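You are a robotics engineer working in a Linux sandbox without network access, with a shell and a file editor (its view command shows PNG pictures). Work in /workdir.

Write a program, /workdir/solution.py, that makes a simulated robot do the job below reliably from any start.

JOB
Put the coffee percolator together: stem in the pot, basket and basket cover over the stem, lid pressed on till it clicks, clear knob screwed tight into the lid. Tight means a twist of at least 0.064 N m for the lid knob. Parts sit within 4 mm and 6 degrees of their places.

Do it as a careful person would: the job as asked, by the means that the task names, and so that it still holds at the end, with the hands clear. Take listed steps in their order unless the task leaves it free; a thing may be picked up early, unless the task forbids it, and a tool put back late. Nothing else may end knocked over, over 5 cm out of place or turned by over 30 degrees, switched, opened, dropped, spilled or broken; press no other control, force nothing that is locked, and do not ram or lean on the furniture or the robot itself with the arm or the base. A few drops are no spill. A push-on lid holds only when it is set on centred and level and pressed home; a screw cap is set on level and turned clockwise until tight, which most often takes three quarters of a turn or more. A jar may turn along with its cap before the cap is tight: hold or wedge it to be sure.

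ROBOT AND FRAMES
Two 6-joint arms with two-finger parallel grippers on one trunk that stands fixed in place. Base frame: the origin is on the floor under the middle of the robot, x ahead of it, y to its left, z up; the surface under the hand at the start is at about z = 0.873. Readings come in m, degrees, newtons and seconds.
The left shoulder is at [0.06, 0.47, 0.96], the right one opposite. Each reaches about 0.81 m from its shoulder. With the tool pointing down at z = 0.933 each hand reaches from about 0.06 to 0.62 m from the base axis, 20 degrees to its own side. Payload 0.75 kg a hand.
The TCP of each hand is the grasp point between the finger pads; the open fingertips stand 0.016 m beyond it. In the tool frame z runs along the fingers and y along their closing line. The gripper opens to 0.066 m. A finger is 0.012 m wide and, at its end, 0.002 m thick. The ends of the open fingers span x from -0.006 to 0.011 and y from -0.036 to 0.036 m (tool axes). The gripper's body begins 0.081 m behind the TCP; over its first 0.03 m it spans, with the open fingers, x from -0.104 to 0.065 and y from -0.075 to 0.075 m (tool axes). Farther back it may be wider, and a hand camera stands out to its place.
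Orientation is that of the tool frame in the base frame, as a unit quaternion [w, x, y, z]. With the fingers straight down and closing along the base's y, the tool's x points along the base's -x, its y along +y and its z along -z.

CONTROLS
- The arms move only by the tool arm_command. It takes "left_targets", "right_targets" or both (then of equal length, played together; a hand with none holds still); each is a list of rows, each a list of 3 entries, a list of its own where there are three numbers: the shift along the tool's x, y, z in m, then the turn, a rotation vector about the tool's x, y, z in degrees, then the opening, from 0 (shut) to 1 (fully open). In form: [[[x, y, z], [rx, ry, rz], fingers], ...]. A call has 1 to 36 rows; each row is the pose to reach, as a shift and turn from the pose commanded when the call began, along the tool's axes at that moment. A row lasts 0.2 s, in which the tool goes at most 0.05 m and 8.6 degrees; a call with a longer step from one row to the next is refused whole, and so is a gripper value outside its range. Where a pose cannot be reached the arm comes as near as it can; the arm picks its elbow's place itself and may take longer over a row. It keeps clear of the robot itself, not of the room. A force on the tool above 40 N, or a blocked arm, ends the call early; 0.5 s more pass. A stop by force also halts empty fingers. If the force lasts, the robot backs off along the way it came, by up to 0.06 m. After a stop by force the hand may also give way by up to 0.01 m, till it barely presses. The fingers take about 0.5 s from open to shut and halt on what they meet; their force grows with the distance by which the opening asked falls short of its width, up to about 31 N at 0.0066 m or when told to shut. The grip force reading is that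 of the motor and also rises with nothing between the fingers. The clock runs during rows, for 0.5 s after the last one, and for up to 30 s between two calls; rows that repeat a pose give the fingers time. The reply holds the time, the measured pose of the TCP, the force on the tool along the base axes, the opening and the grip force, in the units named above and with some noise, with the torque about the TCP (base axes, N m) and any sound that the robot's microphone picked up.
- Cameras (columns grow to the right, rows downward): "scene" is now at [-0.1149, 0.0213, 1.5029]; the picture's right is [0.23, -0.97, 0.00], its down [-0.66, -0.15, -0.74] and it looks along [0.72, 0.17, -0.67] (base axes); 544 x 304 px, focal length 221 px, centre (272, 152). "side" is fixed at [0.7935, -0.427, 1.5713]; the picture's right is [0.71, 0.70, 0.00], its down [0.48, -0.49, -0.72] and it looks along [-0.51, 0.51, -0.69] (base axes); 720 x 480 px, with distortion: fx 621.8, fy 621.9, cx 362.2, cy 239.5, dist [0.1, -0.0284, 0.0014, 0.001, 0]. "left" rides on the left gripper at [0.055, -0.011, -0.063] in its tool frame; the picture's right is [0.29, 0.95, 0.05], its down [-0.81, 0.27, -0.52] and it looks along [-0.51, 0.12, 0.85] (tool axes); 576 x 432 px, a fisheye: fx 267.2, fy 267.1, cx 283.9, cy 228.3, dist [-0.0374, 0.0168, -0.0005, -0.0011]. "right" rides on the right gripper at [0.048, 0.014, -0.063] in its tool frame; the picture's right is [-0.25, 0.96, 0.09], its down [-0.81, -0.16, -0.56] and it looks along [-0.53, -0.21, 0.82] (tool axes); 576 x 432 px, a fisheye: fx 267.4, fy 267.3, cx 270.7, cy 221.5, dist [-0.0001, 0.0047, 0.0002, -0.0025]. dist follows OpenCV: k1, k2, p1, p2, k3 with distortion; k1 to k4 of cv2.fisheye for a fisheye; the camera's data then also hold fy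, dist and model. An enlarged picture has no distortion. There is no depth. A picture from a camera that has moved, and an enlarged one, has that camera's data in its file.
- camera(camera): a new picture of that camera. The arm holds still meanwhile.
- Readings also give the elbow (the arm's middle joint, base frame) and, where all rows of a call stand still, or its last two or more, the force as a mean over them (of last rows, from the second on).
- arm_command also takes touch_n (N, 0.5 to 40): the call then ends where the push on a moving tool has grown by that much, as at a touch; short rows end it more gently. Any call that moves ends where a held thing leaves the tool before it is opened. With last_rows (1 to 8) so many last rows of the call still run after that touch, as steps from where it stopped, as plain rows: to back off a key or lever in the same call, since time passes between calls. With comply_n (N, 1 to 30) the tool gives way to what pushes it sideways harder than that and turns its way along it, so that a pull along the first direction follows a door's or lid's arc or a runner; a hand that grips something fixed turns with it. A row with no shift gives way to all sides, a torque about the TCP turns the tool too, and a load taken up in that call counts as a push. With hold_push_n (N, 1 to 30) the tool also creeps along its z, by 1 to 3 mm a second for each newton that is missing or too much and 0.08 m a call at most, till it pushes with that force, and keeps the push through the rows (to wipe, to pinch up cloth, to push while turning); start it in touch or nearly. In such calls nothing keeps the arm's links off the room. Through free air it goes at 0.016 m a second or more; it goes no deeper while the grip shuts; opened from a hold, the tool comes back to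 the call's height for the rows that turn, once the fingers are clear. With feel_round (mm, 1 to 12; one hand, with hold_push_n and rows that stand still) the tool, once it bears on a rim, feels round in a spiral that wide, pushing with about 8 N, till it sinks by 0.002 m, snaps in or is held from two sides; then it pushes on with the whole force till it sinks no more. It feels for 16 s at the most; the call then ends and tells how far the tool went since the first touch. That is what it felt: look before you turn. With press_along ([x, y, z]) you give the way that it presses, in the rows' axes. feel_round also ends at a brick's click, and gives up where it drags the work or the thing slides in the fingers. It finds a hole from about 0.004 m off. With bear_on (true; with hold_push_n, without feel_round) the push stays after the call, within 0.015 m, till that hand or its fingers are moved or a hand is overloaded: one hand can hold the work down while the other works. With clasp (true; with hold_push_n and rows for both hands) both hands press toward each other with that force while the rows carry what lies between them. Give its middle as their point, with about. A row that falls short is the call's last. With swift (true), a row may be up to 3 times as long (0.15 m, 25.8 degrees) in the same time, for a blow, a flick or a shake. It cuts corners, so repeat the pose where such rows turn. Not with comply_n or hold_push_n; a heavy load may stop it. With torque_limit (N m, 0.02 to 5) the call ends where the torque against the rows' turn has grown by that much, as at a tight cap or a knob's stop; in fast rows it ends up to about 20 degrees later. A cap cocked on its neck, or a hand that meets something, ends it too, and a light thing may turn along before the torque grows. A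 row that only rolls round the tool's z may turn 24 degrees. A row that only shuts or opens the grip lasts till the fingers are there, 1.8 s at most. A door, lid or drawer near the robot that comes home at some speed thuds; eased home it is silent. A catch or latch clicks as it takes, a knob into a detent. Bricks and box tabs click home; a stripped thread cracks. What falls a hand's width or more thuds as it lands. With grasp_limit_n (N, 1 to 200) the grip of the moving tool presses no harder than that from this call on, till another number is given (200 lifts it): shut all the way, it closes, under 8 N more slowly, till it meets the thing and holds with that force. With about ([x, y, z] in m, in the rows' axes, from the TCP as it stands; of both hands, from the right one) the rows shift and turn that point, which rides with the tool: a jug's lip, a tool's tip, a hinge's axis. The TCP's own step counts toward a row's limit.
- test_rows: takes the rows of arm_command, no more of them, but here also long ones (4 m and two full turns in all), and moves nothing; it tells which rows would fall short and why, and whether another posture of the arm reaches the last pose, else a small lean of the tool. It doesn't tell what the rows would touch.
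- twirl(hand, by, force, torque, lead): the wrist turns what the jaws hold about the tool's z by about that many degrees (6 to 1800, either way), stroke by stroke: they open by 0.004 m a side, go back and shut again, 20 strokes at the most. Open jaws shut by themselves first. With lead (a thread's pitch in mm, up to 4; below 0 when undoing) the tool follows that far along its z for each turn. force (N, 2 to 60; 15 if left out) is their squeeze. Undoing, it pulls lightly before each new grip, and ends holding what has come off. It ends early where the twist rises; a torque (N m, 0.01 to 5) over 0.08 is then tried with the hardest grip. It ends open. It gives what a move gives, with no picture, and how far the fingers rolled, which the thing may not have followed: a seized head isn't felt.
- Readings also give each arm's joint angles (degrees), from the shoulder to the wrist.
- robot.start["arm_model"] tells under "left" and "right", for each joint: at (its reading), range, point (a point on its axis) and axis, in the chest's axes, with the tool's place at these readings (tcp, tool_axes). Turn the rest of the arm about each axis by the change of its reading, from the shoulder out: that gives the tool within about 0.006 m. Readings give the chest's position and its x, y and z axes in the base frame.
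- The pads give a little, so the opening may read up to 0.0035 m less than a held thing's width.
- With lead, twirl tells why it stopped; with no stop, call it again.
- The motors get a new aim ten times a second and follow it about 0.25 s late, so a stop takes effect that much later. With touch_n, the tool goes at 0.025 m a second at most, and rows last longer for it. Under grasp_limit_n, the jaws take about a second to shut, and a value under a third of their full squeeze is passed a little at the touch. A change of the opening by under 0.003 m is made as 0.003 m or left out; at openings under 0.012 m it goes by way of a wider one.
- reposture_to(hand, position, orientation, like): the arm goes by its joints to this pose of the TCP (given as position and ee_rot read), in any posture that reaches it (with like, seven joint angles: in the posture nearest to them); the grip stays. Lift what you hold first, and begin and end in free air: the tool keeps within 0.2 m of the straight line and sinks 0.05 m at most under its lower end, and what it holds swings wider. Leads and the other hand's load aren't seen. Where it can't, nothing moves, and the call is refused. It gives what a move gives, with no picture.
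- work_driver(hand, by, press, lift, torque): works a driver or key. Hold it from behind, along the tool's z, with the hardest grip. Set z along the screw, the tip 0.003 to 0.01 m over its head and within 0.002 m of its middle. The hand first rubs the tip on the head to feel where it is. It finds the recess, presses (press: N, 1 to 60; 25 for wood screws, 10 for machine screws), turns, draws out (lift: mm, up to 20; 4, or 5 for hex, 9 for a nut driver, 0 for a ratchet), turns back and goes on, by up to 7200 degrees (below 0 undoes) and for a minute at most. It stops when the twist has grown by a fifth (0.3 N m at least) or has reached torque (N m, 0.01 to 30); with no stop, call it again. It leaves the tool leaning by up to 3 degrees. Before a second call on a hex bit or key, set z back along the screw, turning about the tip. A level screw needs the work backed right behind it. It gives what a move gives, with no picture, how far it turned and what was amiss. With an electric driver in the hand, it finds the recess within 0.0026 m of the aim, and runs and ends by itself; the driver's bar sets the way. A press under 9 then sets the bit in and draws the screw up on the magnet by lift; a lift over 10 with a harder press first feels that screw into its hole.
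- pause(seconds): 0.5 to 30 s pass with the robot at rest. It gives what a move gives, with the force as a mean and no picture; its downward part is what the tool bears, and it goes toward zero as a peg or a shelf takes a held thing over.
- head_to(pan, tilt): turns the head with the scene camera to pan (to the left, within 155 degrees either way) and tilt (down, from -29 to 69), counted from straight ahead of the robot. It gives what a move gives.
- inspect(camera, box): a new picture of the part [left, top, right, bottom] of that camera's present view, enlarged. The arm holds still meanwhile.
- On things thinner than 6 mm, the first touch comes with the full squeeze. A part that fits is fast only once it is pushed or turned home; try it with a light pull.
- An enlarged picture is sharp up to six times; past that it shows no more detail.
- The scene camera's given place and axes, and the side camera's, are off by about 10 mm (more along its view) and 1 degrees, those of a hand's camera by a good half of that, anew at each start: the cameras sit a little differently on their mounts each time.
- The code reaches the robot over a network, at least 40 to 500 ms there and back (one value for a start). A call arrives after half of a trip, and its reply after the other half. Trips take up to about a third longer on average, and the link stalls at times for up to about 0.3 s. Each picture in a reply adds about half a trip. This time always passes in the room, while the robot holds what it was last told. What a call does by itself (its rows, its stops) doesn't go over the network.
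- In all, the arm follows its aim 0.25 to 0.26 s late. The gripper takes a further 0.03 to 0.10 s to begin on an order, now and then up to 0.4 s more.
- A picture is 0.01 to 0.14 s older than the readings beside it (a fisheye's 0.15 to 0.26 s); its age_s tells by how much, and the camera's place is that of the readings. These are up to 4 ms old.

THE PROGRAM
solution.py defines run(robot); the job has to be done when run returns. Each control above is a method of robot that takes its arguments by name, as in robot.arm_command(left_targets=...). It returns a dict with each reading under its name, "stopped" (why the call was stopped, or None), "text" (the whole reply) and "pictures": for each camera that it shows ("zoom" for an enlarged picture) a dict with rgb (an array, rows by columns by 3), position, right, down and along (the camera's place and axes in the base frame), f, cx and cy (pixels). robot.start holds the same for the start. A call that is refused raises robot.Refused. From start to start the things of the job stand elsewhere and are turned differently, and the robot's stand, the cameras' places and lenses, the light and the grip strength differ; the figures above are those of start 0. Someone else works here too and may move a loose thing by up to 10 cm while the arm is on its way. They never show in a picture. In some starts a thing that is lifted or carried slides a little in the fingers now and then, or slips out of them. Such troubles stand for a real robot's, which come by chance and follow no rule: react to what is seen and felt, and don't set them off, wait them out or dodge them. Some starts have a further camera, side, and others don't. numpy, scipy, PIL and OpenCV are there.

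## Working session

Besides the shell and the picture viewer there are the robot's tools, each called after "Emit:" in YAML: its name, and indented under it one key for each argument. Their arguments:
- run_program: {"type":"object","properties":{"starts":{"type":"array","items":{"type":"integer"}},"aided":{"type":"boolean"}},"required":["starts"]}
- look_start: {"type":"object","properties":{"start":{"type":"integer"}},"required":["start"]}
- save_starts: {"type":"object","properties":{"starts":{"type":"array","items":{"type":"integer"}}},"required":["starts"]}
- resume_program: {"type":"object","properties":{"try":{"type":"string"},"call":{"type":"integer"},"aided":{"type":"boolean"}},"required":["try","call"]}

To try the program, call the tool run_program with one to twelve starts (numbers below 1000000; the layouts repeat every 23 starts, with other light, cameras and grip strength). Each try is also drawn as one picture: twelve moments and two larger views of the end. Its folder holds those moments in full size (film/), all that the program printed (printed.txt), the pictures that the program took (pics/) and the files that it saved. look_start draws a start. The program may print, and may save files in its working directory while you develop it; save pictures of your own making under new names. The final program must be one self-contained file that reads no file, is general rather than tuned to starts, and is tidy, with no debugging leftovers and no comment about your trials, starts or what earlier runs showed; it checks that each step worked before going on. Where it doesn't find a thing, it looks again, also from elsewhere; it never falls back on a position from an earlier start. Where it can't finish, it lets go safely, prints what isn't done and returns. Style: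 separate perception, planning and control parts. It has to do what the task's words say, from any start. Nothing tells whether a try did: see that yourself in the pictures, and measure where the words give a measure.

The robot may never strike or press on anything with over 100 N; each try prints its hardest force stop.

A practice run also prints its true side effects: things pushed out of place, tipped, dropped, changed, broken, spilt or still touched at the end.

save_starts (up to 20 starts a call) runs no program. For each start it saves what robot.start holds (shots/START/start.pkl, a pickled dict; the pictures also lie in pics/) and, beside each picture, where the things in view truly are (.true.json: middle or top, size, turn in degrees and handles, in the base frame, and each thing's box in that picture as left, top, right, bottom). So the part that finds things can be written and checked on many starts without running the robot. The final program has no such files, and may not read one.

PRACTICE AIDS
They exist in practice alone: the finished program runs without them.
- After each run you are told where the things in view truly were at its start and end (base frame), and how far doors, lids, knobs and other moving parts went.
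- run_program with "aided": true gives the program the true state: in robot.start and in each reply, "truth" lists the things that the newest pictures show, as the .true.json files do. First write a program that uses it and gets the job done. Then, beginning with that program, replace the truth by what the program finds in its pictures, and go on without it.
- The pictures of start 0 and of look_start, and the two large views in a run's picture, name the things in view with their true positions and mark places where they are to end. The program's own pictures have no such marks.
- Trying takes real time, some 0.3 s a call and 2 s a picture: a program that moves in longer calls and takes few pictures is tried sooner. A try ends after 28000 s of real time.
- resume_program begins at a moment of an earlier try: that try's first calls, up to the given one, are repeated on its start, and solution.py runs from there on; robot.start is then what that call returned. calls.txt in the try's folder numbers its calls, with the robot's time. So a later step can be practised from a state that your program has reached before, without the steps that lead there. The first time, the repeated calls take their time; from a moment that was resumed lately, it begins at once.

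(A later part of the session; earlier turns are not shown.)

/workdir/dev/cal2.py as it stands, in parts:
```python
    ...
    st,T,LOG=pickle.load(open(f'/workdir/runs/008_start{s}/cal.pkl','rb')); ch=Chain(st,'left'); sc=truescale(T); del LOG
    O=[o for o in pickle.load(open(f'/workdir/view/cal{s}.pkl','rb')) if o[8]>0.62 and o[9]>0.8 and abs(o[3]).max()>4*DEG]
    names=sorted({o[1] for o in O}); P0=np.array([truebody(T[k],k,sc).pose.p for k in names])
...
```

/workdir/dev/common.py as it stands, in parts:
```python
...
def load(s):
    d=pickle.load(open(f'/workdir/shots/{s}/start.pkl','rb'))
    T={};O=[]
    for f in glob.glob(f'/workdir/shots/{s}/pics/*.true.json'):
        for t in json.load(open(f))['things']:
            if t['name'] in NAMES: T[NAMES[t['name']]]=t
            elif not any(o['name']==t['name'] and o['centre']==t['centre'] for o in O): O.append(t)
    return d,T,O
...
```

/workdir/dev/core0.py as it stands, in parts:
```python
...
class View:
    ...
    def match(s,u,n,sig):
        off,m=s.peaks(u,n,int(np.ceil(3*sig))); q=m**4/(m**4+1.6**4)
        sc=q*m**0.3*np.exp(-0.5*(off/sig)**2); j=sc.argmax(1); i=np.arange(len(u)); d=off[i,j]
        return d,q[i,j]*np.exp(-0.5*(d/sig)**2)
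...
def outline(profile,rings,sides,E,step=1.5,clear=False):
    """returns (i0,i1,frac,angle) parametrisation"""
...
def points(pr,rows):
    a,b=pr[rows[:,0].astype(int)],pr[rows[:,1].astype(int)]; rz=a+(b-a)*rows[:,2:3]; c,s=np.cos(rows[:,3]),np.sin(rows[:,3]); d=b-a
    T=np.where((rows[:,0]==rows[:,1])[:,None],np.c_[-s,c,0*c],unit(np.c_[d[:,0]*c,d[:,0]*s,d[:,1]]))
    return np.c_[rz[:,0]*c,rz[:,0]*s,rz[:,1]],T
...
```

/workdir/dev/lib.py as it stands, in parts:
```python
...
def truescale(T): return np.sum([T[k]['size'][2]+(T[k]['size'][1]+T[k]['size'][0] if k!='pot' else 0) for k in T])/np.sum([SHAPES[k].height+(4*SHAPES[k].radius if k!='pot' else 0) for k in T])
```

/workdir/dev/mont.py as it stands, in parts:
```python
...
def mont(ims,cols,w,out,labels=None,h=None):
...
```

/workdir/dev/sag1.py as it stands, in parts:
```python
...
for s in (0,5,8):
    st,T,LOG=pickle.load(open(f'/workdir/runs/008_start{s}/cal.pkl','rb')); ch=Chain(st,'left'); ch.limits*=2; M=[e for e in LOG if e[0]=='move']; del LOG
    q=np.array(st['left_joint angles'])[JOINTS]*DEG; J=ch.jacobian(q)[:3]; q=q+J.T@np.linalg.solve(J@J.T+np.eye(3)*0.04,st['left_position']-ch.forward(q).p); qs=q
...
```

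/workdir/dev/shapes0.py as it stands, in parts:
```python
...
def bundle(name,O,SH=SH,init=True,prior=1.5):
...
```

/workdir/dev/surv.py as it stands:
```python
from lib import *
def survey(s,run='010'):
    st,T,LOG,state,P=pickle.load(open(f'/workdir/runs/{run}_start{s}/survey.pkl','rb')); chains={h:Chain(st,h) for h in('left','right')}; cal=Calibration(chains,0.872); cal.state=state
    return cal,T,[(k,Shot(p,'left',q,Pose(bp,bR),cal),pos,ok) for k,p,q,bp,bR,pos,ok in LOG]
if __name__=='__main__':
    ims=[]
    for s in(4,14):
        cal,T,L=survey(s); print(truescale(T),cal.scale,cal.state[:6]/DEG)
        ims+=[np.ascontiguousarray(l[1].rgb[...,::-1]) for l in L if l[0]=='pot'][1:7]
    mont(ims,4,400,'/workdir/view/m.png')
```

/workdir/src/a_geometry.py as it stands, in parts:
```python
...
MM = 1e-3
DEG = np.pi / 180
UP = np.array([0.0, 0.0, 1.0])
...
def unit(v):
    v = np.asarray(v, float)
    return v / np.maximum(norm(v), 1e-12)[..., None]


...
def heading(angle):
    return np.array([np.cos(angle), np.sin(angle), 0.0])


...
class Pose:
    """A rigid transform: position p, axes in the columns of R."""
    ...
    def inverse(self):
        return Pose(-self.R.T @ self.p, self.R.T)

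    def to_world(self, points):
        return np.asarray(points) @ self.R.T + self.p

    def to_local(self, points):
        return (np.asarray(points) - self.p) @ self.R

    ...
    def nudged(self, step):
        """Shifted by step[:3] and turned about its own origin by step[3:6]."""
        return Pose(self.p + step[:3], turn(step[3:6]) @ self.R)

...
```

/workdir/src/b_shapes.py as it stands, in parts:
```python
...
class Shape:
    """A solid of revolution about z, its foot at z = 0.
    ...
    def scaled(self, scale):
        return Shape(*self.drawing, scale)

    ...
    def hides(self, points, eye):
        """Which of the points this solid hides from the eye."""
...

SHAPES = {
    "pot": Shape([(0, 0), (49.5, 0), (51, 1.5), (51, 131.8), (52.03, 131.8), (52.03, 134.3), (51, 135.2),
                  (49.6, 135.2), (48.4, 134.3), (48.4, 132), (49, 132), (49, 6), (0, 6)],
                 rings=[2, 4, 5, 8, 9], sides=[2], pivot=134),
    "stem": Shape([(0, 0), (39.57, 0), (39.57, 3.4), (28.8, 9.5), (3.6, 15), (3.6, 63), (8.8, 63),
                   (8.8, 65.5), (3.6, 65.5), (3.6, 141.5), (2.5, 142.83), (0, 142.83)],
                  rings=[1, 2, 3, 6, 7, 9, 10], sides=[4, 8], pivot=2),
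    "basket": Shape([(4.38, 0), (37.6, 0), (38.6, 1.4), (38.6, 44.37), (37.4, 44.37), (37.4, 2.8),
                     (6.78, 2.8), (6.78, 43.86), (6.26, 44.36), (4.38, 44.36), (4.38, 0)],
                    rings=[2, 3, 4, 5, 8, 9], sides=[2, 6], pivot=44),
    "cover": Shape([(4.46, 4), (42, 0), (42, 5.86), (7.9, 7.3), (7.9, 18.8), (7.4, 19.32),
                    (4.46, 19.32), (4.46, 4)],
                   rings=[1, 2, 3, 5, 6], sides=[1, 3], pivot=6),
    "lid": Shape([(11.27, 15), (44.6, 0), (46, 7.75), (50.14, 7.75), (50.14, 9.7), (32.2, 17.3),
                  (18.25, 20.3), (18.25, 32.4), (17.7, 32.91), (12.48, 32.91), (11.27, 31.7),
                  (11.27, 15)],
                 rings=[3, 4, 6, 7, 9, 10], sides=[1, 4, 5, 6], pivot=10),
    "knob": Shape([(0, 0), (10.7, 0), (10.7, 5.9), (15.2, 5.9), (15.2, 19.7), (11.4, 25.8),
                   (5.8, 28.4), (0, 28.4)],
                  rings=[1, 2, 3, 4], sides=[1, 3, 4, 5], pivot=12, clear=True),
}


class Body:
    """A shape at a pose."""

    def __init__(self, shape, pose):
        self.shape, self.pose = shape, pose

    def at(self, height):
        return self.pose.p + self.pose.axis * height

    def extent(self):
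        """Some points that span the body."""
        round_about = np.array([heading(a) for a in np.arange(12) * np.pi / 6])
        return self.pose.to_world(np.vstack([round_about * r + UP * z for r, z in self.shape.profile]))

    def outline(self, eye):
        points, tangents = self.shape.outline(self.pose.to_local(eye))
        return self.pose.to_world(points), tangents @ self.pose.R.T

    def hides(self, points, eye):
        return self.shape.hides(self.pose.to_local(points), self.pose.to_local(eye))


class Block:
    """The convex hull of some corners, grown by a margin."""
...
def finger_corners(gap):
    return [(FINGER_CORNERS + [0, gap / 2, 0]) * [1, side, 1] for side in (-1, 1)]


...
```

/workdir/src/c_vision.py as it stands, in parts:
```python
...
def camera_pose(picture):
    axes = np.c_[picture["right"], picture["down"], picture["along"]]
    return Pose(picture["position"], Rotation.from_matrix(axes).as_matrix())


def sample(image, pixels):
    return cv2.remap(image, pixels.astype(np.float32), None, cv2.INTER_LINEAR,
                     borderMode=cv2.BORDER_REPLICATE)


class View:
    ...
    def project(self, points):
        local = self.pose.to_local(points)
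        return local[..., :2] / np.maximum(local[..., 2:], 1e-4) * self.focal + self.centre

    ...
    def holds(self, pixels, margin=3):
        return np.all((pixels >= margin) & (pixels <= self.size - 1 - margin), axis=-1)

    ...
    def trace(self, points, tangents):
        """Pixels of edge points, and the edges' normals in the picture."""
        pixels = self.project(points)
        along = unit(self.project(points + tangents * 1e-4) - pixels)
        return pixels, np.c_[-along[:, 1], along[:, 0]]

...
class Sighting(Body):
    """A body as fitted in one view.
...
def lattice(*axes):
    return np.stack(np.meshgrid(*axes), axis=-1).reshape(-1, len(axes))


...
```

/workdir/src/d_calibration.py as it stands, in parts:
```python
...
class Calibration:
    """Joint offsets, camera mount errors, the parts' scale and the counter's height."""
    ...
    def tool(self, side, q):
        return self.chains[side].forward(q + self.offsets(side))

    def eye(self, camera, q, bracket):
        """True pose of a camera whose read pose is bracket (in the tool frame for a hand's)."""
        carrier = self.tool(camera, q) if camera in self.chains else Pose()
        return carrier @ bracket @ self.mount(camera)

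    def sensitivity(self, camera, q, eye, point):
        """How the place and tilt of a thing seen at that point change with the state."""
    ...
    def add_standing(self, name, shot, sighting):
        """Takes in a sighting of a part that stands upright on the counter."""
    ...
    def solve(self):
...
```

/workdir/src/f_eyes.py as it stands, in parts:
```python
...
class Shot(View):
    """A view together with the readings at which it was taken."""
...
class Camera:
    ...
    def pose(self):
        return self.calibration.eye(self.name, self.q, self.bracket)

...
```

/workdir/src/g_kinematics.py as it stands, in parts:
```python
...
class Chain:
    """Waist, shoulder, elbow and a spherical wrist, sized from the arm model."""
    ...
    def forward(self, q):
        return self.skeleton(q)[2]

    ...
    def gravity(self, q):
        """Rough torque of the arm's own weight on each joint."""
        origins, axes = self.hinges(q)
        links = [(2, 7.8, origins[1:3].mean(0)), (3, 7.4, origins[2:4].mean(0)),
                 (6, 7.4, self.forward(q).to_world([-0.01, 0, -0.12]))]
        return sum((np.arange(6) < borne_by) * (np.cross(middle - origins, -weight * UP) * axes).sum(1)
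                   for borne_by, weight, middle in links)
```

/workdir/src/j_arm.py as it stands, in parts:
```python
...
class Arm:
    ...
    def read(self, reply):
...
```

View /workdir/view/m.png

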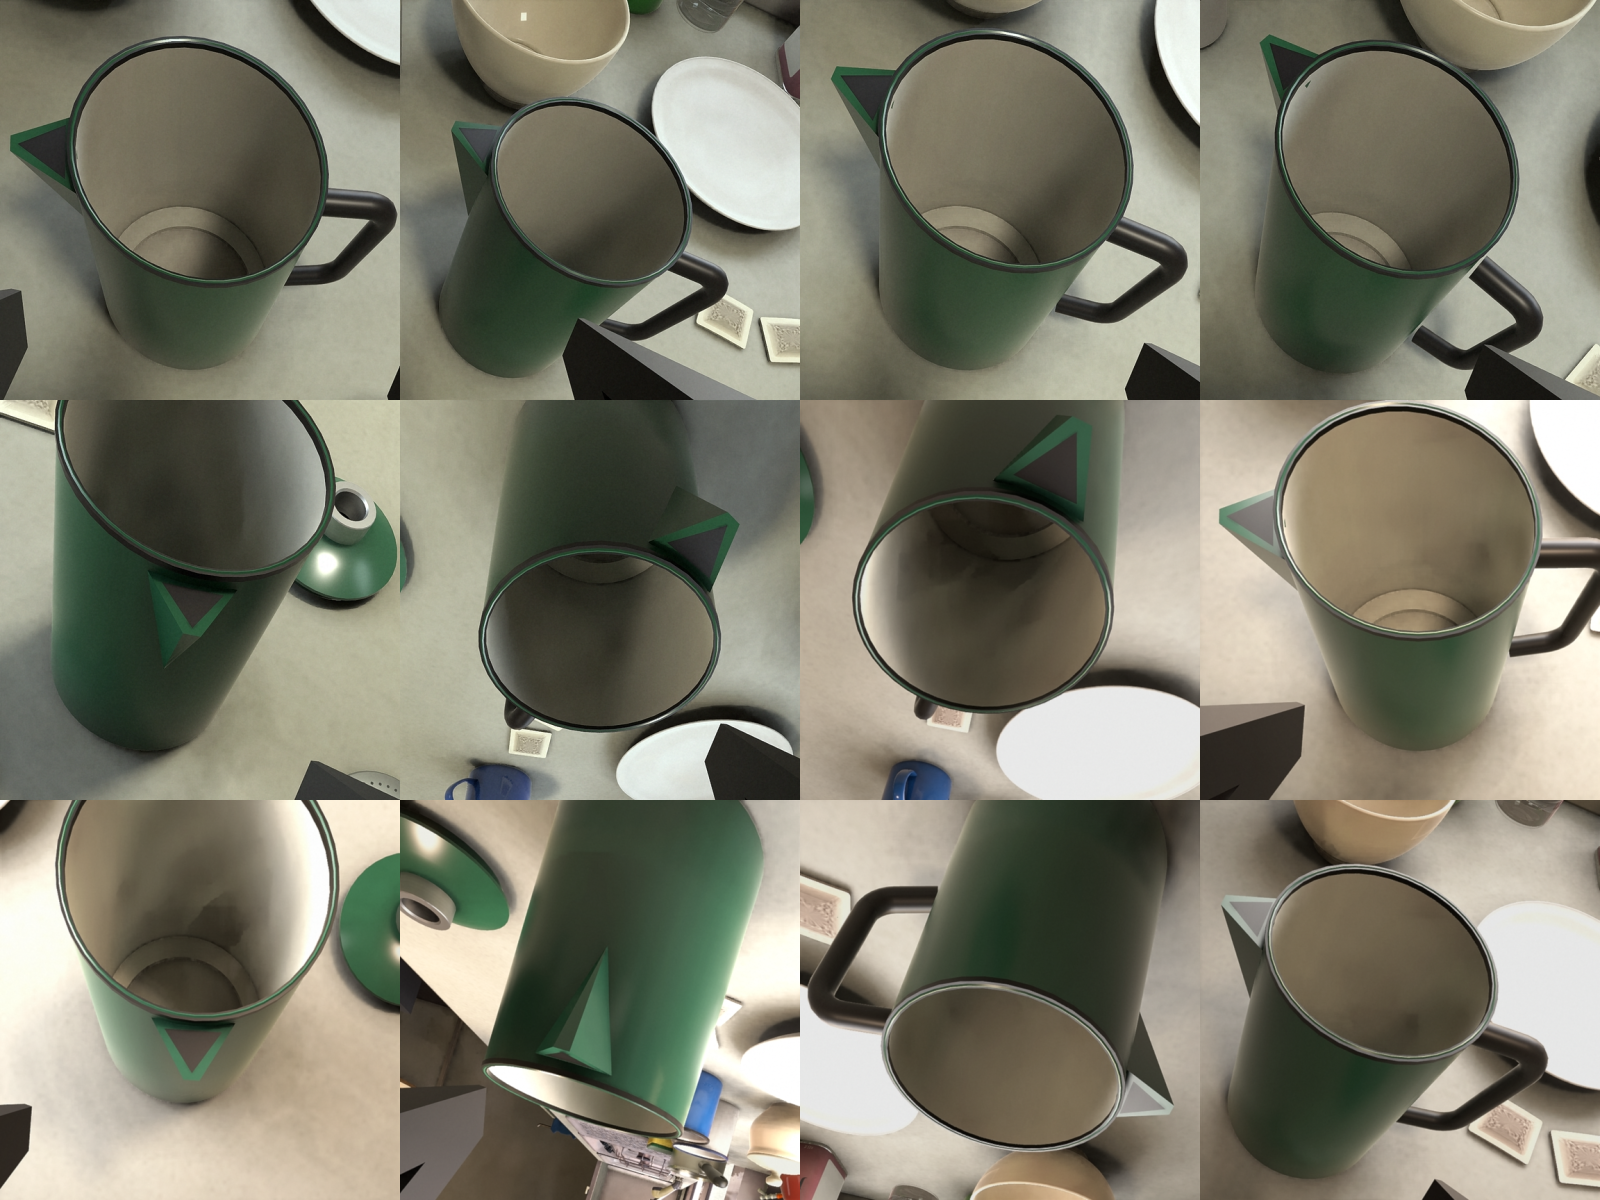

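```bash
cd /workdir/dev && cat > rz.py <<'E'
from surv import *
def gradmaps(v):
    if not hasattr(v,'gx'): v.gx=cv2.Sobel(v.image,-1,1,0)/8; v.gy=cv2.Sobel(v.image,-1,0,1)/8
def ringscore(v,c,R,Z,n=72):
    gradmaps(v); a=np.arange(n)*2*np.pi/n; D=np.c_[np.cos(a),np.sin(a),0*a]; Tn=np.c_[-np.sin(a),np.cos(a),0*a]
    P=np.asarray(c)[...,None,:]+np.asarray(R)[...,None,None]*D+np.asarray(Z)[...,None,None]*UP; sh=P.shape[:-2]; P=P.reshape(-1,n,3); out=[]
    for Q in np.array_split(P,len(P)//8000+1):
        u=v.project(Q); t=unit(v.project(Q+Tn*1e-4)-u); gx=sample(v.gx,u); gy=sample(v.gy,u)
        gn=np.sqrt(((-t[...,1:]*gx+t[...,:1]*gy)**2).mean(-1)); gt=np.sqrt(((t[...,:1]*gx+t[...,1:]*gy)**2).mean(-1))
        out.append((np.sqrt((gn-4*gt-0.5).clip(0))*v.holds(u)).mean(1))
    return np.concatenate(out).reshape(sh)
if __name__=='__main__':
  ims=[]
  D=[survey(s) for s in(4,14)]
  for k,rr,zz,ring,res in (('pot',(30,56),(-4,22),(49,134),.15),('pot',(40,56),(124,140),(49,134),.1),('cover',(0,46),(-4,24),(4.46,19.3),.2),('knob',(0,20),(-3,31),(15,19.7),.2)):
    acc=0
    for cal,T,L in D:
        V=[l for l in L if l[0]==k and l[3]]; c=np.r_[np.median([l[2][:2] for l in V[1:]],0),cal.counter]; sc=cal.scale
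        for step in(1,0.3):
            G=lattice(np.arange(-4,5)*step,np.arange(-4,5)*step,np.arange(-8,4)*.7,np.arange(-3,4)*.6)*MM
            S=sum(ringscore(l[1],c+G[:,:3],ring[0]*MM*sc+G[:,3],ring[1]*MM*sc,36) for l in V); g=G[S.argmax()]; c[:2]+=g[:2]
        print(k,c,g/MM)
        R,Z=np.meshgrid(np.arange(*rr,res),np.arange(zz[1],zz[0],-res)); acc=acc+sum(ringscore(l[1],c,R*MM*sc,Z*MM*sc) for l in V)
    kk=700/max(acc.shape); im=cv2.applyColorMap(cv2.resize((255*(acc/acc.max())**1.3).astype(np.uint8),None,fx=kk,fy=kk),cv2.COLORMAP_INFERNO); f=lambda r,z:(int((r-rr[0]+res/2)/res*kk),int((zz[1]-z+res/2)/res*kk))
    for r in range(rr[0],rr[1],2): cv2.putText(im,str(r),(f(r,0)[0]-6,im.shape[0]-3),0,.35,(255,255,255))
    for z in range(zz[0],zz[1],2): cv2.putText(im,str(z),(0,f(0,z)[1]+4),0,.35,(255,255,255))
    for r in range(rr[0],rr[1],2):
        for z in range(zz[0],zz[1],2): cv2.circle(im,f(r,z),1,(255,255,255),-1)
    cv2.polylines(im,[np.array([f(*p) for p in SHAPES[k].profile/MM])],False,(0,255,0)); ims.append(im)
  mont(ims,2,700,'/workdir/view/m.png',h=700)
E
python3 rz.py
```

```text
pot [0.514 0.08  0.876] [-0.6  0.3  1.4 -0.6]
pot [0.532 0.07  0.874] [-0.9  0.3  1.4 -1.8]
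pot [0.514 0.08  0.876] [-0.6  0.3  1.4 -0.6]
pot [0.532 0.07  0.874] [-0.9  0.3  1.4 -1.8]
cover [0.369 0.176 0.876] [ 0.   0.6 -0.7  0. ]
cover [0.308 0.178 0.874] [0.3 0.3 0.  0. ]
knob [0.306 0.118 0.876] [0.3 0.3 0.  0. ]
knob [0.397 0.228 0.874] [-0.3  0.   1.4  0. ]
```

View /workdir/view/m.png

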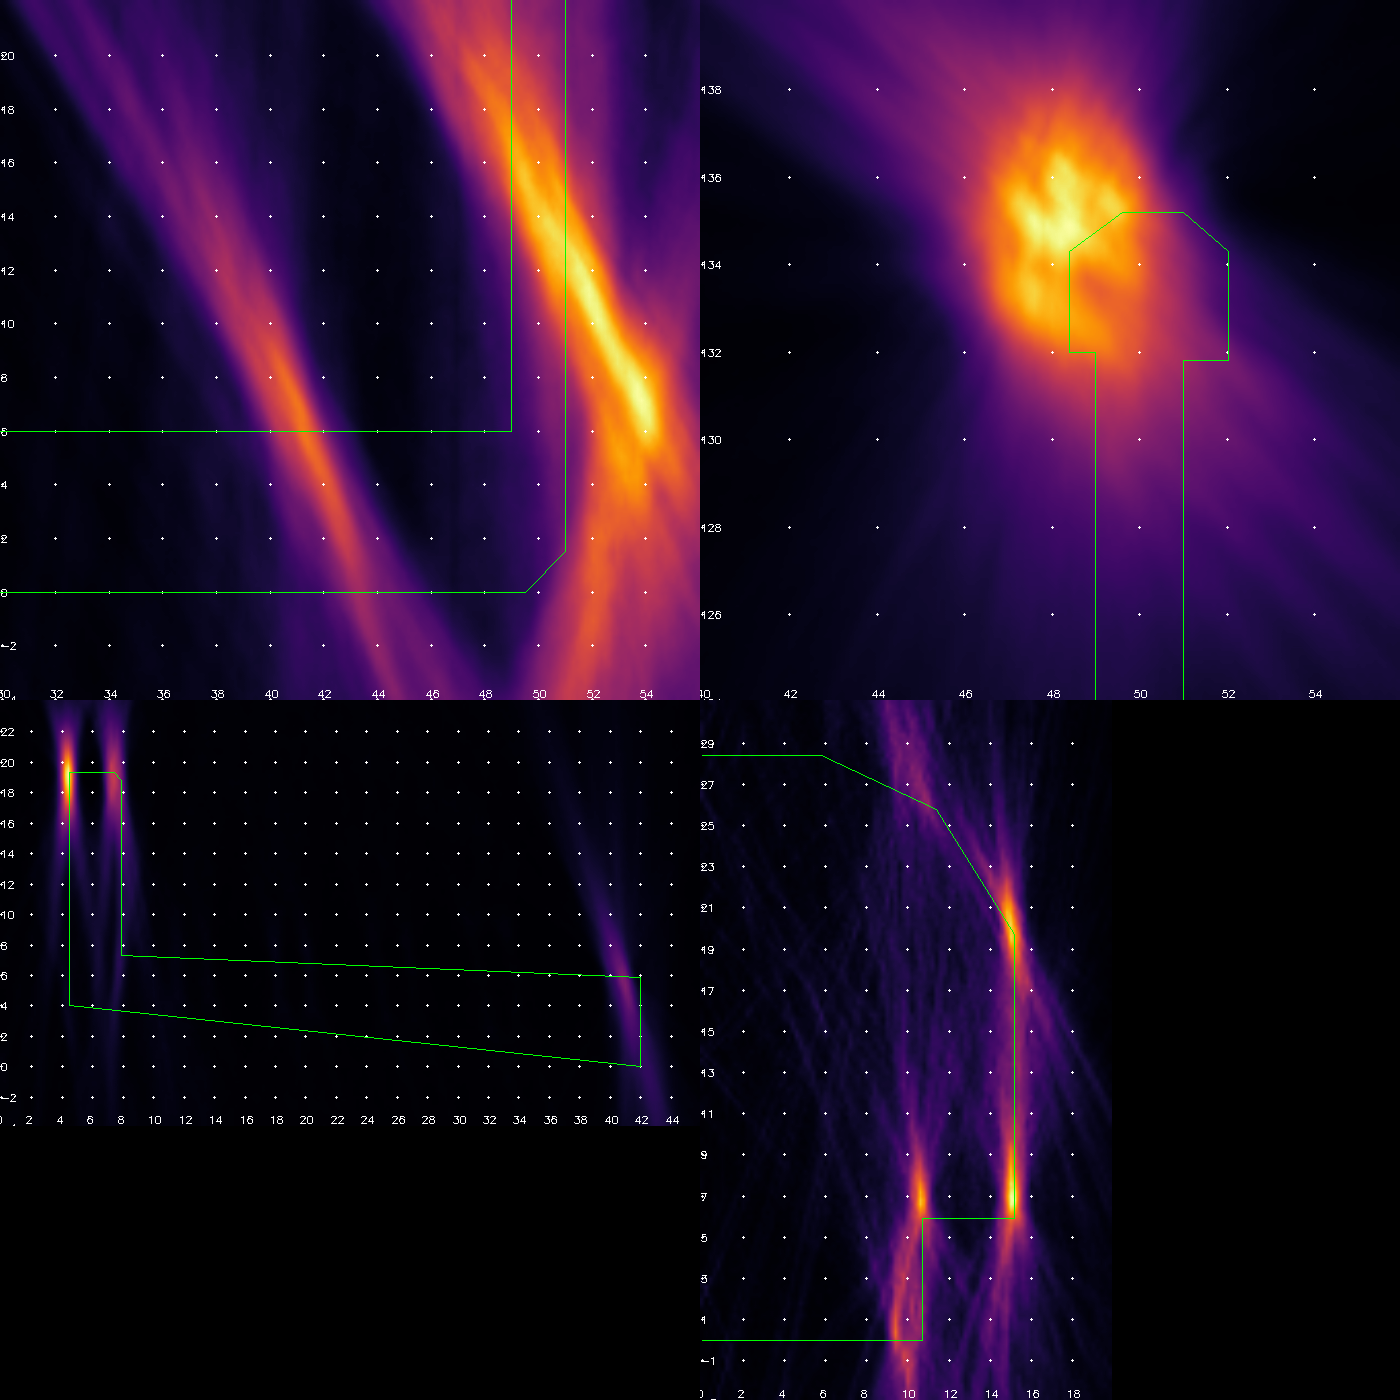

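```bash
cd /workdir/dev && cat > bundle.py <<'E'
from surv import *
import core0
SH={
'pot':(dict(rb=52,zc=1.5,rw=49.3,zb=132.4,ro=49.9,zo=134.8,ri=46.9,zi=134.8,zj=132.4,rf=50.5,zf=12,rq=41.3,zq=6),
  lambda rb,zc,rw,zb,ro,zo,ri,zi,zj,rf,zf,rq,zq:[(0,0),(rb-1,0),(rb,zc),(rw,zb),(ro,zb),(ro,zo),(ri,zi),(ri,zj),(ri+.8,zj),(rf,zf),(rq,zq),(rq,2),(0,2)],[2,4,5,6,7,9,10],[2]),
'stem':(dict(r0=39.57,r1=39.57,z1=3.4,r2=28.8,z2=9.5,rr=3.6,rc=8.8,zc=63,zd=65.5,rt=2.5,zt=141.5,h=142.83),
  lambda r0,r1,z1,r2,z2,rr,rc,zc,zd,rt,zt,h:[(0,0),(r0,0),(r1,z1),(r2,z2),(rr,20),(rr,zc),(rc,zc),(rc,zd),(rr,zd),(rr,zt),(rt,h),(0,h)],[1,2,3,6,7,9,10],[4,8]),
'basket':(dict(r=38.6,rb=38.6,h=44.37,ri=37.4,rj=37.4,zf=2.8,ro=6.78,rt=6.26,rh=4.38,zt=44.36,zc=1.4),
  lambda r,rb,h,ri,rj,zf,ro,rt,rh,zt,zc:[(rh,0),(rb-1,0),(rb,zc),(r,h),(ri,h),(rj,zf),(ro,zf),(ro,zt-.5),(rt,zt),(rh,zt),(rh,0)],[2,3,4,5,8,9],[2,6]),
'cover':(dict(r0=42,r1=40.7,z1=5.5,z2=7.3,ro=7.9,rt=7.4,rh=4.4,h=19.3),
  lambda r0,r1,z1,z2,ro,rt,rh,h:[(rh,4),(r0,0),(r1,z1),(ro,z2),(ro,h-.5),(rt,h),(rh,h),(rh,4)],[1,2,3,5,6],[1,3]),
'lid':(dict(rs=44.6,rs2=46,r=50.14,rr=50.14,z1=7.75,z2=9.7,r3=32.2,z3=17.3,z4=20.3,ro=18.25,rt=17.7,rh=11.27,rc=12.48,zc=31.7,h=32.91),
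  lambda rs,rs2,r,rr,z1,z2,r3,z3,z4,ro,rt,rh,rc,zc,h:[(rh,15),(rs,0),(rs2,z1),(r,z1),(rr,z2),(r3,z3),(ro,z4),(ro,h-.5),(rt,h),(rc,h),(rh,zc),(rh,15)],[1,3,4,6,7,9,10],[1,4,5,6]),
'knob':(dict(r0=9.4,rs=10.6,z1=6.9,r=15.1,z2=20.3,r3=11.4,z3=25.8,r4=5.8),
  lambda r0,rs,z1,r,z2,r3,z3,r4:[(0,0),(r0,0),(rs,1.2),(rs,z1),(r,z1),(r,z2),(r3,z3),(r4,28.4),(0,28.4)],[1,3,4,5],[2,4,5,6]),
}
keys=[(n,k) for n in SH for k in SH[n][0]]; x0=np.array([SH[n][0][k] for n,k in keys],float); x=x0.copy(); idx={n:[i for i,k in enumerate(keys) if k[0]==n] for n in SH}
prof=lambda n,x:np.array(SH[n][1](*x[idx[n]]),float)
S=[]
for s in(4,14):
    st,T,LOG,state,P=pickle.load(open(f'/workdir/runs/010_start{s}/survey.pkl','rb')); cal=Calibration({h:Chain(st,h) for h in('left','right')},0.872); cal.state=state[:32].copy()
    P={k:np.median([l[5][:2] for l in LOG[7:] if l[0]==k and l[6]],0) for k in P}; P['pot']=np.array({4:(.5138,.080),14:(.532,.070)}[s])
    S.append((cal,P,truescale(T),[(k,p,q,Pose(bp,bR)) for k,p,q,bp,bR,pos,ok in LOG if ok],np.zeros(6)))
for s in(0,5,8):
    st,T,LOG=pickle.load(open(f'/workdir/runs/008_start{s}/cal.pkl','rb')); cal=Calibration({h:Chain(st,h) for h in('left','right')},0.872); ch=cal.chains['left']
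    O=pickle.load(open(f'/workdir/view/cal{s}.pkl','rb')); pics=[e[2] for e in LOG if e[0]=='pic' and e[1]!='fingers']; V=[]; sv=cal.solve; cal.solve=lambda:0
    for o,p in zip(O,pics):
        if o[8]>0.6 and o[9]>0.8 and abs(o[3]).max()>4*DEG and o[1]!='pot':
            br=ch.forward(o[2]).inverse()@camera_pose(p); V.append((o[1],p,o[2],br))
            if o[1]!='cover': cal.add_standing(o[1],Shot(p,'left',o[2],br,cal),Sighting(SHAPES[o[1]].scaled(truescale(T)),Pose(o[6],o[7]),Pose(o[4],o[5]),1,1,o[10]))
    sv(); sv(); P={k:cal.state[m:m+2].copy() for k,m in cal.marks.items()}; cal.state=cal.state[:32]
    P['cover']=np.median([(cal.eye('left',o[2],ch.forward(o[2]).inverse()@Pose(o[4],o[5]))).to_world(Pose(o[4],o[5]).to_local(o[6])*cal.scale/truescale(T)*0.972)[:2] for o in O if o[1]=='cover' and o[8]>.6],0)
    S.append((cal,P,truescale(T),V,np.zeros(6))); del LOG
N=len(x); names=list(SH); B=32+12+6
def pose_of(cal,comp,q,br): return cal.eye('left',q+comp*cal.chains['left'].gravity(q),br)
for it,sig in enumerate([4,3,3,2.5,2,2,1.5,1.5,1.5,1.2,1.2,1.2,1.2]):
    n=N+B*len(S); H=np.zeros((n,n)); g=np.zeros(n); W={k:[] for k in SH}; D=[]
    if it==0: pert={}
    for si,(cal,P,ts,V,comp) in enumerate(S):
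        b=N+B*si
        for vi,(k,p,q,br) in enumerate(V):
            v=View(p,pose_of(cal,comp,q,br)); e=pert.get((si,vi),np.zeros(6)); po=Pose([*P[k],cal.counter]).nudged(e); sc=cal.scale*MM; pr=prof(k,x)
            r=core0.outline(pr,SH[k][2],SH[k][3],po.to_local(v.pose.p)/sc,clear=k=='knob'); Q=po.to_world(core0.points(pr,r)[0]*sc); ok=v.holds(v.project(Q))
            for c in finger_corners(0.066): ok&=~Block(cal.tool('left',q).to_world(c),0.004).hides(Q,v.pose.p)
            r=r[ok]
            if len(r)<30: continue
            L,T=core0.points(pr,r); Q=po.to_world(L*sc); u,nn=v.trace(Q,T); d,w=v.match(u,nn,sig); W[k].append(w.mean())
            loc=v.pose.to_local(Q); pull=np.c_[nn,-(nn*loc[:,:2]).sum(1)/loc[:,2]]@v.pose.R.T*v.focal/loc[:,2:]; G=np.c_[pull,np.cross(Q-po.p,pull)][:,:5]
            Jp=np.array([((core0.points(prof(k,x+np.eye(N)[j]*.01),r)[0]-L)*sc*pull).sum(1)/.01 for j in idx[k]]).T
            Jc=-G@cal.sensitivity('left',q,v.pose,po.p); Jc[:,31]=G[:,2]
            J=np.c_[Jp,Jc,G[:,:2],Jc[:,:6]*cal.chains['left'].gravity(q)]; ix=np.r_[idx[k],b+np.arange(32),b+32+2*names.index(k)+np.arange(2),b+44+np.arange(6)]; ww=w/sig**2/4
            Pw=np.diag(np.r_[[.4e-3]*3,[.1*DEG]*2]**-2); A=np.linalg.inv(G.T@(G*ww[:,None])+Pw); C=J.T@(G*ww[:,None]); ge=G.T@(ww*d)-Pw@e[:5]
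            H[np.ix_(ix,ix)]+=J.T@(J*ww[:,None])-C@A@C.T; g[ix]+=J.T@(ww*d)-C@A@ge; D.append((si,vi,ix,A,C,ge,e))
        sp=np.r_[cal.SPREAD,[1]*12,np.array([1e-3,.1,.2,.5,.5,.1])*DEG]; sp[30]=0.001; cur=np.r_[cal.state-cal.prior,[0]*12,comp]; cur[30]=cal.scale-ts; H[b:b+B,b:b+B]+=np.diag(sp**-2); g[b:b+B]-=cur/sp**2
    pw=1/(1. if it>1 else .01)**2; H[:N,:N]+=np.eye(N)*pw; g[:N]+=(x0-x)*pw; st=np.linalg.solve(H,g); x=x+st[:N]
    for si,vi,ix,A,C,ge,e in D: pert[si,vi]=e+np.r_[A@(ge-C.T@st[ix]),0]
    for si,(cal,P,ts,V,comp) in enumerate(S):
        b=N+B*si; cal.state+=st[b:b+32]; comp+=st[b+44:b+50]
        for k in P: P[k]=P[k]+st[b+32+2*names.index(k):][:2]
    print(it,{k:round(np.mean(w),2) for k,w in W.items()},np.std(list(pert.values()),0)[:3]/MM,flush=True)
sd=np.sqrt(np.diag(np.linalg.inv(H)))
for n in SH: print(n,' '.join(f'{keys[i][1]}={x[i]:.2f}({sd[i]:.2f})' for i in idx[n]))
for cal,P,ts,V,comp in S: print(round(ts,4),round(cal.scale,4),round(cal.counter,4),cal.state[:6]/DEG,cal.state[12:15]/MM,comp/DEG,P.get('pot'))
pickle.dump([(cal.state,P,comp) for cal,P,ts,V,comp in S],open('/workdir/view/bundle.pkl','wb'))
E
time python3 bundle.py 2>&1 | sed 's/np.float64//g'
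```

```text
0 {'pot': (0.84), 'stem': (0.84), 'basket': (0.88), 'cover': (0.85), 'lid': (0.93), 'knob': (0.6)} [0.112 0.118 0.107]
1 {'pot': (0.84), 'stem': (0.84), 'basket': (0.89), 'cover': (0.84), 'lid': (0.93), 'knob': (0.6)} [0.146 0.161 0.144]
2 {'pot': (0.87), 'stem': (0.85), 'basket': (0.9), 'cover': (0.86), 'lid': (0.93), 'knob': (0.67)} [0.167 0.179 0.142]
3 {'pot': (0.88), 'stem': (0.84), 'basket': (0.89), 'cover': (0.85), 'lid': (0.93), 'knob': (0.69)} [0.185 0.195 0.159]
4 {'pot': (0.86), 'stem': (0.81), 'basket': (0.88), 'cover': (0.82), 'lid': (0.92), 'knob': (0.69)} [0.205 0.211 0.186]
5 {'pot': (0.88), 'stem': (0.82), 'basket': (0.88), 'cover': (0.82), 'lid': (0.92), 'knob': (0.72)} [0.212 0.215 0.185]
6 {'pot': (0.84), 'stem': (0.78), 'basket': (0.86), 'cover': (0.77), 'lid': (0.89), 'knob': (0.66)} [0.227 0.229 0.208]
7 {'pot': (0.85), 'stem': (0.79), 'basket': (0.86), 'cover': (0.78), 'lid': (0.89), 'knob': (0.68)} [0.229 0.232 0.207]
8 {'pot': (0.85), 'stem': (0.79), 'basket': (0.86), 'cover': (0.78), 'lid': (0.89), 'knob': (0.69)} [0.228 0.232 0.205]
9 {'pot': (0.82), 'stem': (0.75), 'basket': (0.84), 'cover': (0.74), 'lid': (0.87), 'knob': (0.63)} [0.232 0.238 0.22 ]
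10 {'pot': (0.83), 'stem': (0.76), 'basket': (0.84), 'cover': (0.74), 'lid': (0.87), 'knob': (0.63)} [0.233 0.239 0.219]
11 {'pot': (0.84), 'stem': (0.76), 'basket': (0.84), 'cover': (0.75), 'lid': (0.87), 'knob': (0.63)} [0.234 0.24  0.216]
12 {'pot': (0.84), 'stem': (0.76), 'basket': (0.84), 'cover': (0.75), 'lid': (0.87), 'knob': (0.63)} [0.235 0.24  0.214]
pot rb=52.10(0.08) zc=1.99(0.36) rw=49.19(0.07) zb=133.31(0.21) ro=49.86(0.07) zo=135.50(0.21) ri=47.16(0.07) zi=135.45(0.21) zj=133.30(0.21) rf=50.01(0.14) zf=13.65(0.39) rq=40.90(0.09) zq=7.11(0.37)
stem r0=37.51(0.21) r1=39.44(0.04) z1=3.78(0.23) r2=28.53(0.03) z2=9.57(0.24) rr=3.83(0.01) rc=8.69(0.02) zc=64.16(0.22) zd=64.22(0.22) rt=2.71(0.02) zt=141.90(0.21) h=143.41(0.20)
basket r=38.53(0.04) rb=38.51(0.05) h=44.88(0.22) ri=37.32(0.04) rj=37.37(0.05) zf=3.28(0.27) ro=6.75(0.02) rt=6.25(0.02) rh=4.33(0.02) zt=44.84(0.23) zc=2.50(0.27)
cover r0=41.67(0.04) r1=40.86(0.03) z1=6.88(0.07) z2=8.45(0.11) ro=7.71(0.02) rt=7.22(0.02) rh=4.30(0.01) h=20.20(0.08)
lid rs=42.80(0.25) rs2=46.00(1.00) r=49.93(0.06) rr=50.15(0.05) z1=8.15(0.20) z2=10.33(0.18) r3=32.20(1.00) z3=17.30(1.00) z4=20.88(0.19) ro=18.14(0.02) rt=17.70(1.00) rh=11.30(0.02) rc=12.37(0.02) zc=32.29(0.18) h=33.72(0.18)
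knob r0=9.68(0.02) rs=10.58(0.02) z1=6.77(0.06) r=15.07(0.02) z2=20.19(0.07) r3=11.41(0.56) z3=25.81(0.84) r4=5.80(1.00)
0.9982 0.9983 0.8727 [ 0.     0.326 -0.346 -1.537  1.575  1.037] [ 1.121 -0.572  3.169] [ 0.    -0.018  0.013  0.491  0.146 -0.001] [0.514 0.081]
1.0095 1.01 0.8744 [-0.    -0.093  0.138 -0.385  1.051 -1.752] [7.118 3.612 3.719] [ 0.     0.011  0.015 -0.131 -0.092 -0.   ] [0.533 0.07 ]
0.9999 1.0008 0.8758 [-0.001 -0.322  0.051  1.819  1.011 -1.561] [-3.964  1.308 -9.334] [ 0.     0.012 -0.037 -0.235 -0.431  0.002] None
0.9702 0.9693 0.8682 [ 0.001 -0.087 -0.125 -2.153  0.587 -1.82 ] [  7.517   0.396 -12.652] [ 0.     0.018 -0.037  0.268  0.183  0.005] None
0.9624 0.9624 0.8671 [-0.001 -0.188 -0.091  1.222 -1.103  2.708] [-1.793 -1.646 -7.394] [ 0.    -0.009 -0.043  0.079  0.017  0.   ] None
real	0m23.014s
user	0m41.669s
sys	0m0.832s
```

```bash
cd /workdir/dev && python3 - <<'E'
s=open('/workdir/src/b_shapes.py').read()
a=s.index("SHAPES = {"); b=s.index("class Body")
s=s[:a]+'''SHAPES = {
    "pot": Shape([(0, 0), (51.1, 0), (52.1, 1.45), (49.2, 132.75), (49.86, 132.75), (49.86, 134.95),
                  (47.16, 134.95), (47.16, 132.75), (48, 132.75), (50, 13.1), (40.9, 6.55), (40.9, 3),
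                  (0, 3)], rings=[2, 4, 5, 6, 7, 9, 10], sides=[2], pivot=134),
    "stem": Shape([(0, 0), (38.5, 0), (39.44, 3.2), (28.53, 9), (3.83, 20), (3.83, 59), (8.69, 63.65),
                   (3.83, 63.65), (3.83, 141.35), (2.71, 142.85), (0, 142.85)],
                  rings=[2, 3, 6, 8, 9], sides=[4, 7], pivot=3),
    "basket": Shape([(4.33, 0), (37.5, 0), (38.52, 1.95), (38.52, 44.33), (37.33, 44.33), (37.36, 2.7),
                     (6.75, 2.7), (6.75, 43.8), (6.25, 44.3), (4.33, 44.3), (4.33, 0)],
                    rings=[2, 3, 4, 5, 8, 9], sides=[2, 6], pivot=44),
    "cover": Shape([(4.3, 4), (41.67, 0), (40.86, 6.15), (7.71, 7.75), (7.71, 19), (7.22, 19.5),
                    (4.3, 19.5), (4.3, 4)], rings=[1, 2, 3, 5, 6], sides=[1, 3], pivot=6),
    "lid": Shape([(11.3, 15), (44.6, 0), (46, 7.6), (50, 7.6), (50.15, 9.7), (32.2, 17.3),
                  (18.14, 20.25), (18.14, 32.6), (17.7, 33.1), (12.37, 33.1), (11.3, 31.65), (11.3, 15)],
                 rings=[3, 4, 6, 7, 9, 10], sides=[6], pivot=10),
    "knob": Shape([(0, 0), (9.68, 0), (10.58, 1.2), (10.58, 6.6), (15.07, 6.6), (15.07, 20), (11.4, 25.8),
                   (5.8, 28.4), (0, 28.4)], rings=[1, 3, 4, 5], sides=[2, 4, 5], pivot=12, clear=True),
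}


'''+s[b:]
open('/workdir/src/b_shapes.py','w').write(s)
E
cat > handle.py <<'E'
from surv import *
Bd=pickle.load(open('/workdir/view/bundle.pkl','rb')); ims=[]
for i,s in enumerate((4,14)):
    cal,T,L=survey(s); cal.state=Bd[i][0]; c=np.r_[Bd[i][1]['pot'],cal.counter]; R,Z=np.meshgrid(np.arange(-90,110,.25),np.arange(145,0,-.25)); P=c+R[...,None]*MM*heading((T['pot']['yaw']+0.5)*DEG)+Z[...,None]*MM*UP; A=[]
    for k,v,_,ok in L:
        if k=='pot': v.pose=cal.eye('left',v.q,v.bracket); u=v.project(P); a=sample(v.image,u); a[~v.holds(u)]=np.nan; A.append(a)
    im=np.nan_to_num(np.nanpercentile(A,80,0))[...,::-1].astype(np.uint8).copy()
    for r in range(-90,110,10):
        cv2.putText(im,str(r),((r+90)*4-8,575),0,.35,(0,0,255))
        for z in range(0,145,10): cv2.circle(im,((r+90)*4,(145-z)*4),1,(0,0,255),-1); cv2.putText(im,str(z),(0,(145-z)*4),0,.35,(0,0,255))
    ims.append(im); print(c,T['pot'])
mont(ims,2,800,'/workdir/view/m.png')
E
python3 handle.py 2>/dev/null
```

```text
[0.514 0.081 0.873] {'name': 'percolator pot', 'centre': [0.513, 0.063, 0.941], 'size': [0.164, 0.104, 0.135], 'yaw': -94.0, 'tilt': 0, 'foot_top_z': [0.874, 1.008], 'handles': [[0.507, -0.01, 0.955]]}
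[0.533 0.07  0.874] {'name': 'percolator pot', 'centre': [0.539, 0.056, 0.943], 'size': [0.166, 0.105, 0.136], 'yaw': -81.0, 'tilt': 0, 'foot_top_z': [0.875, 1.011], 'handles': [[0.551, -0.018, 0.956]]}
```

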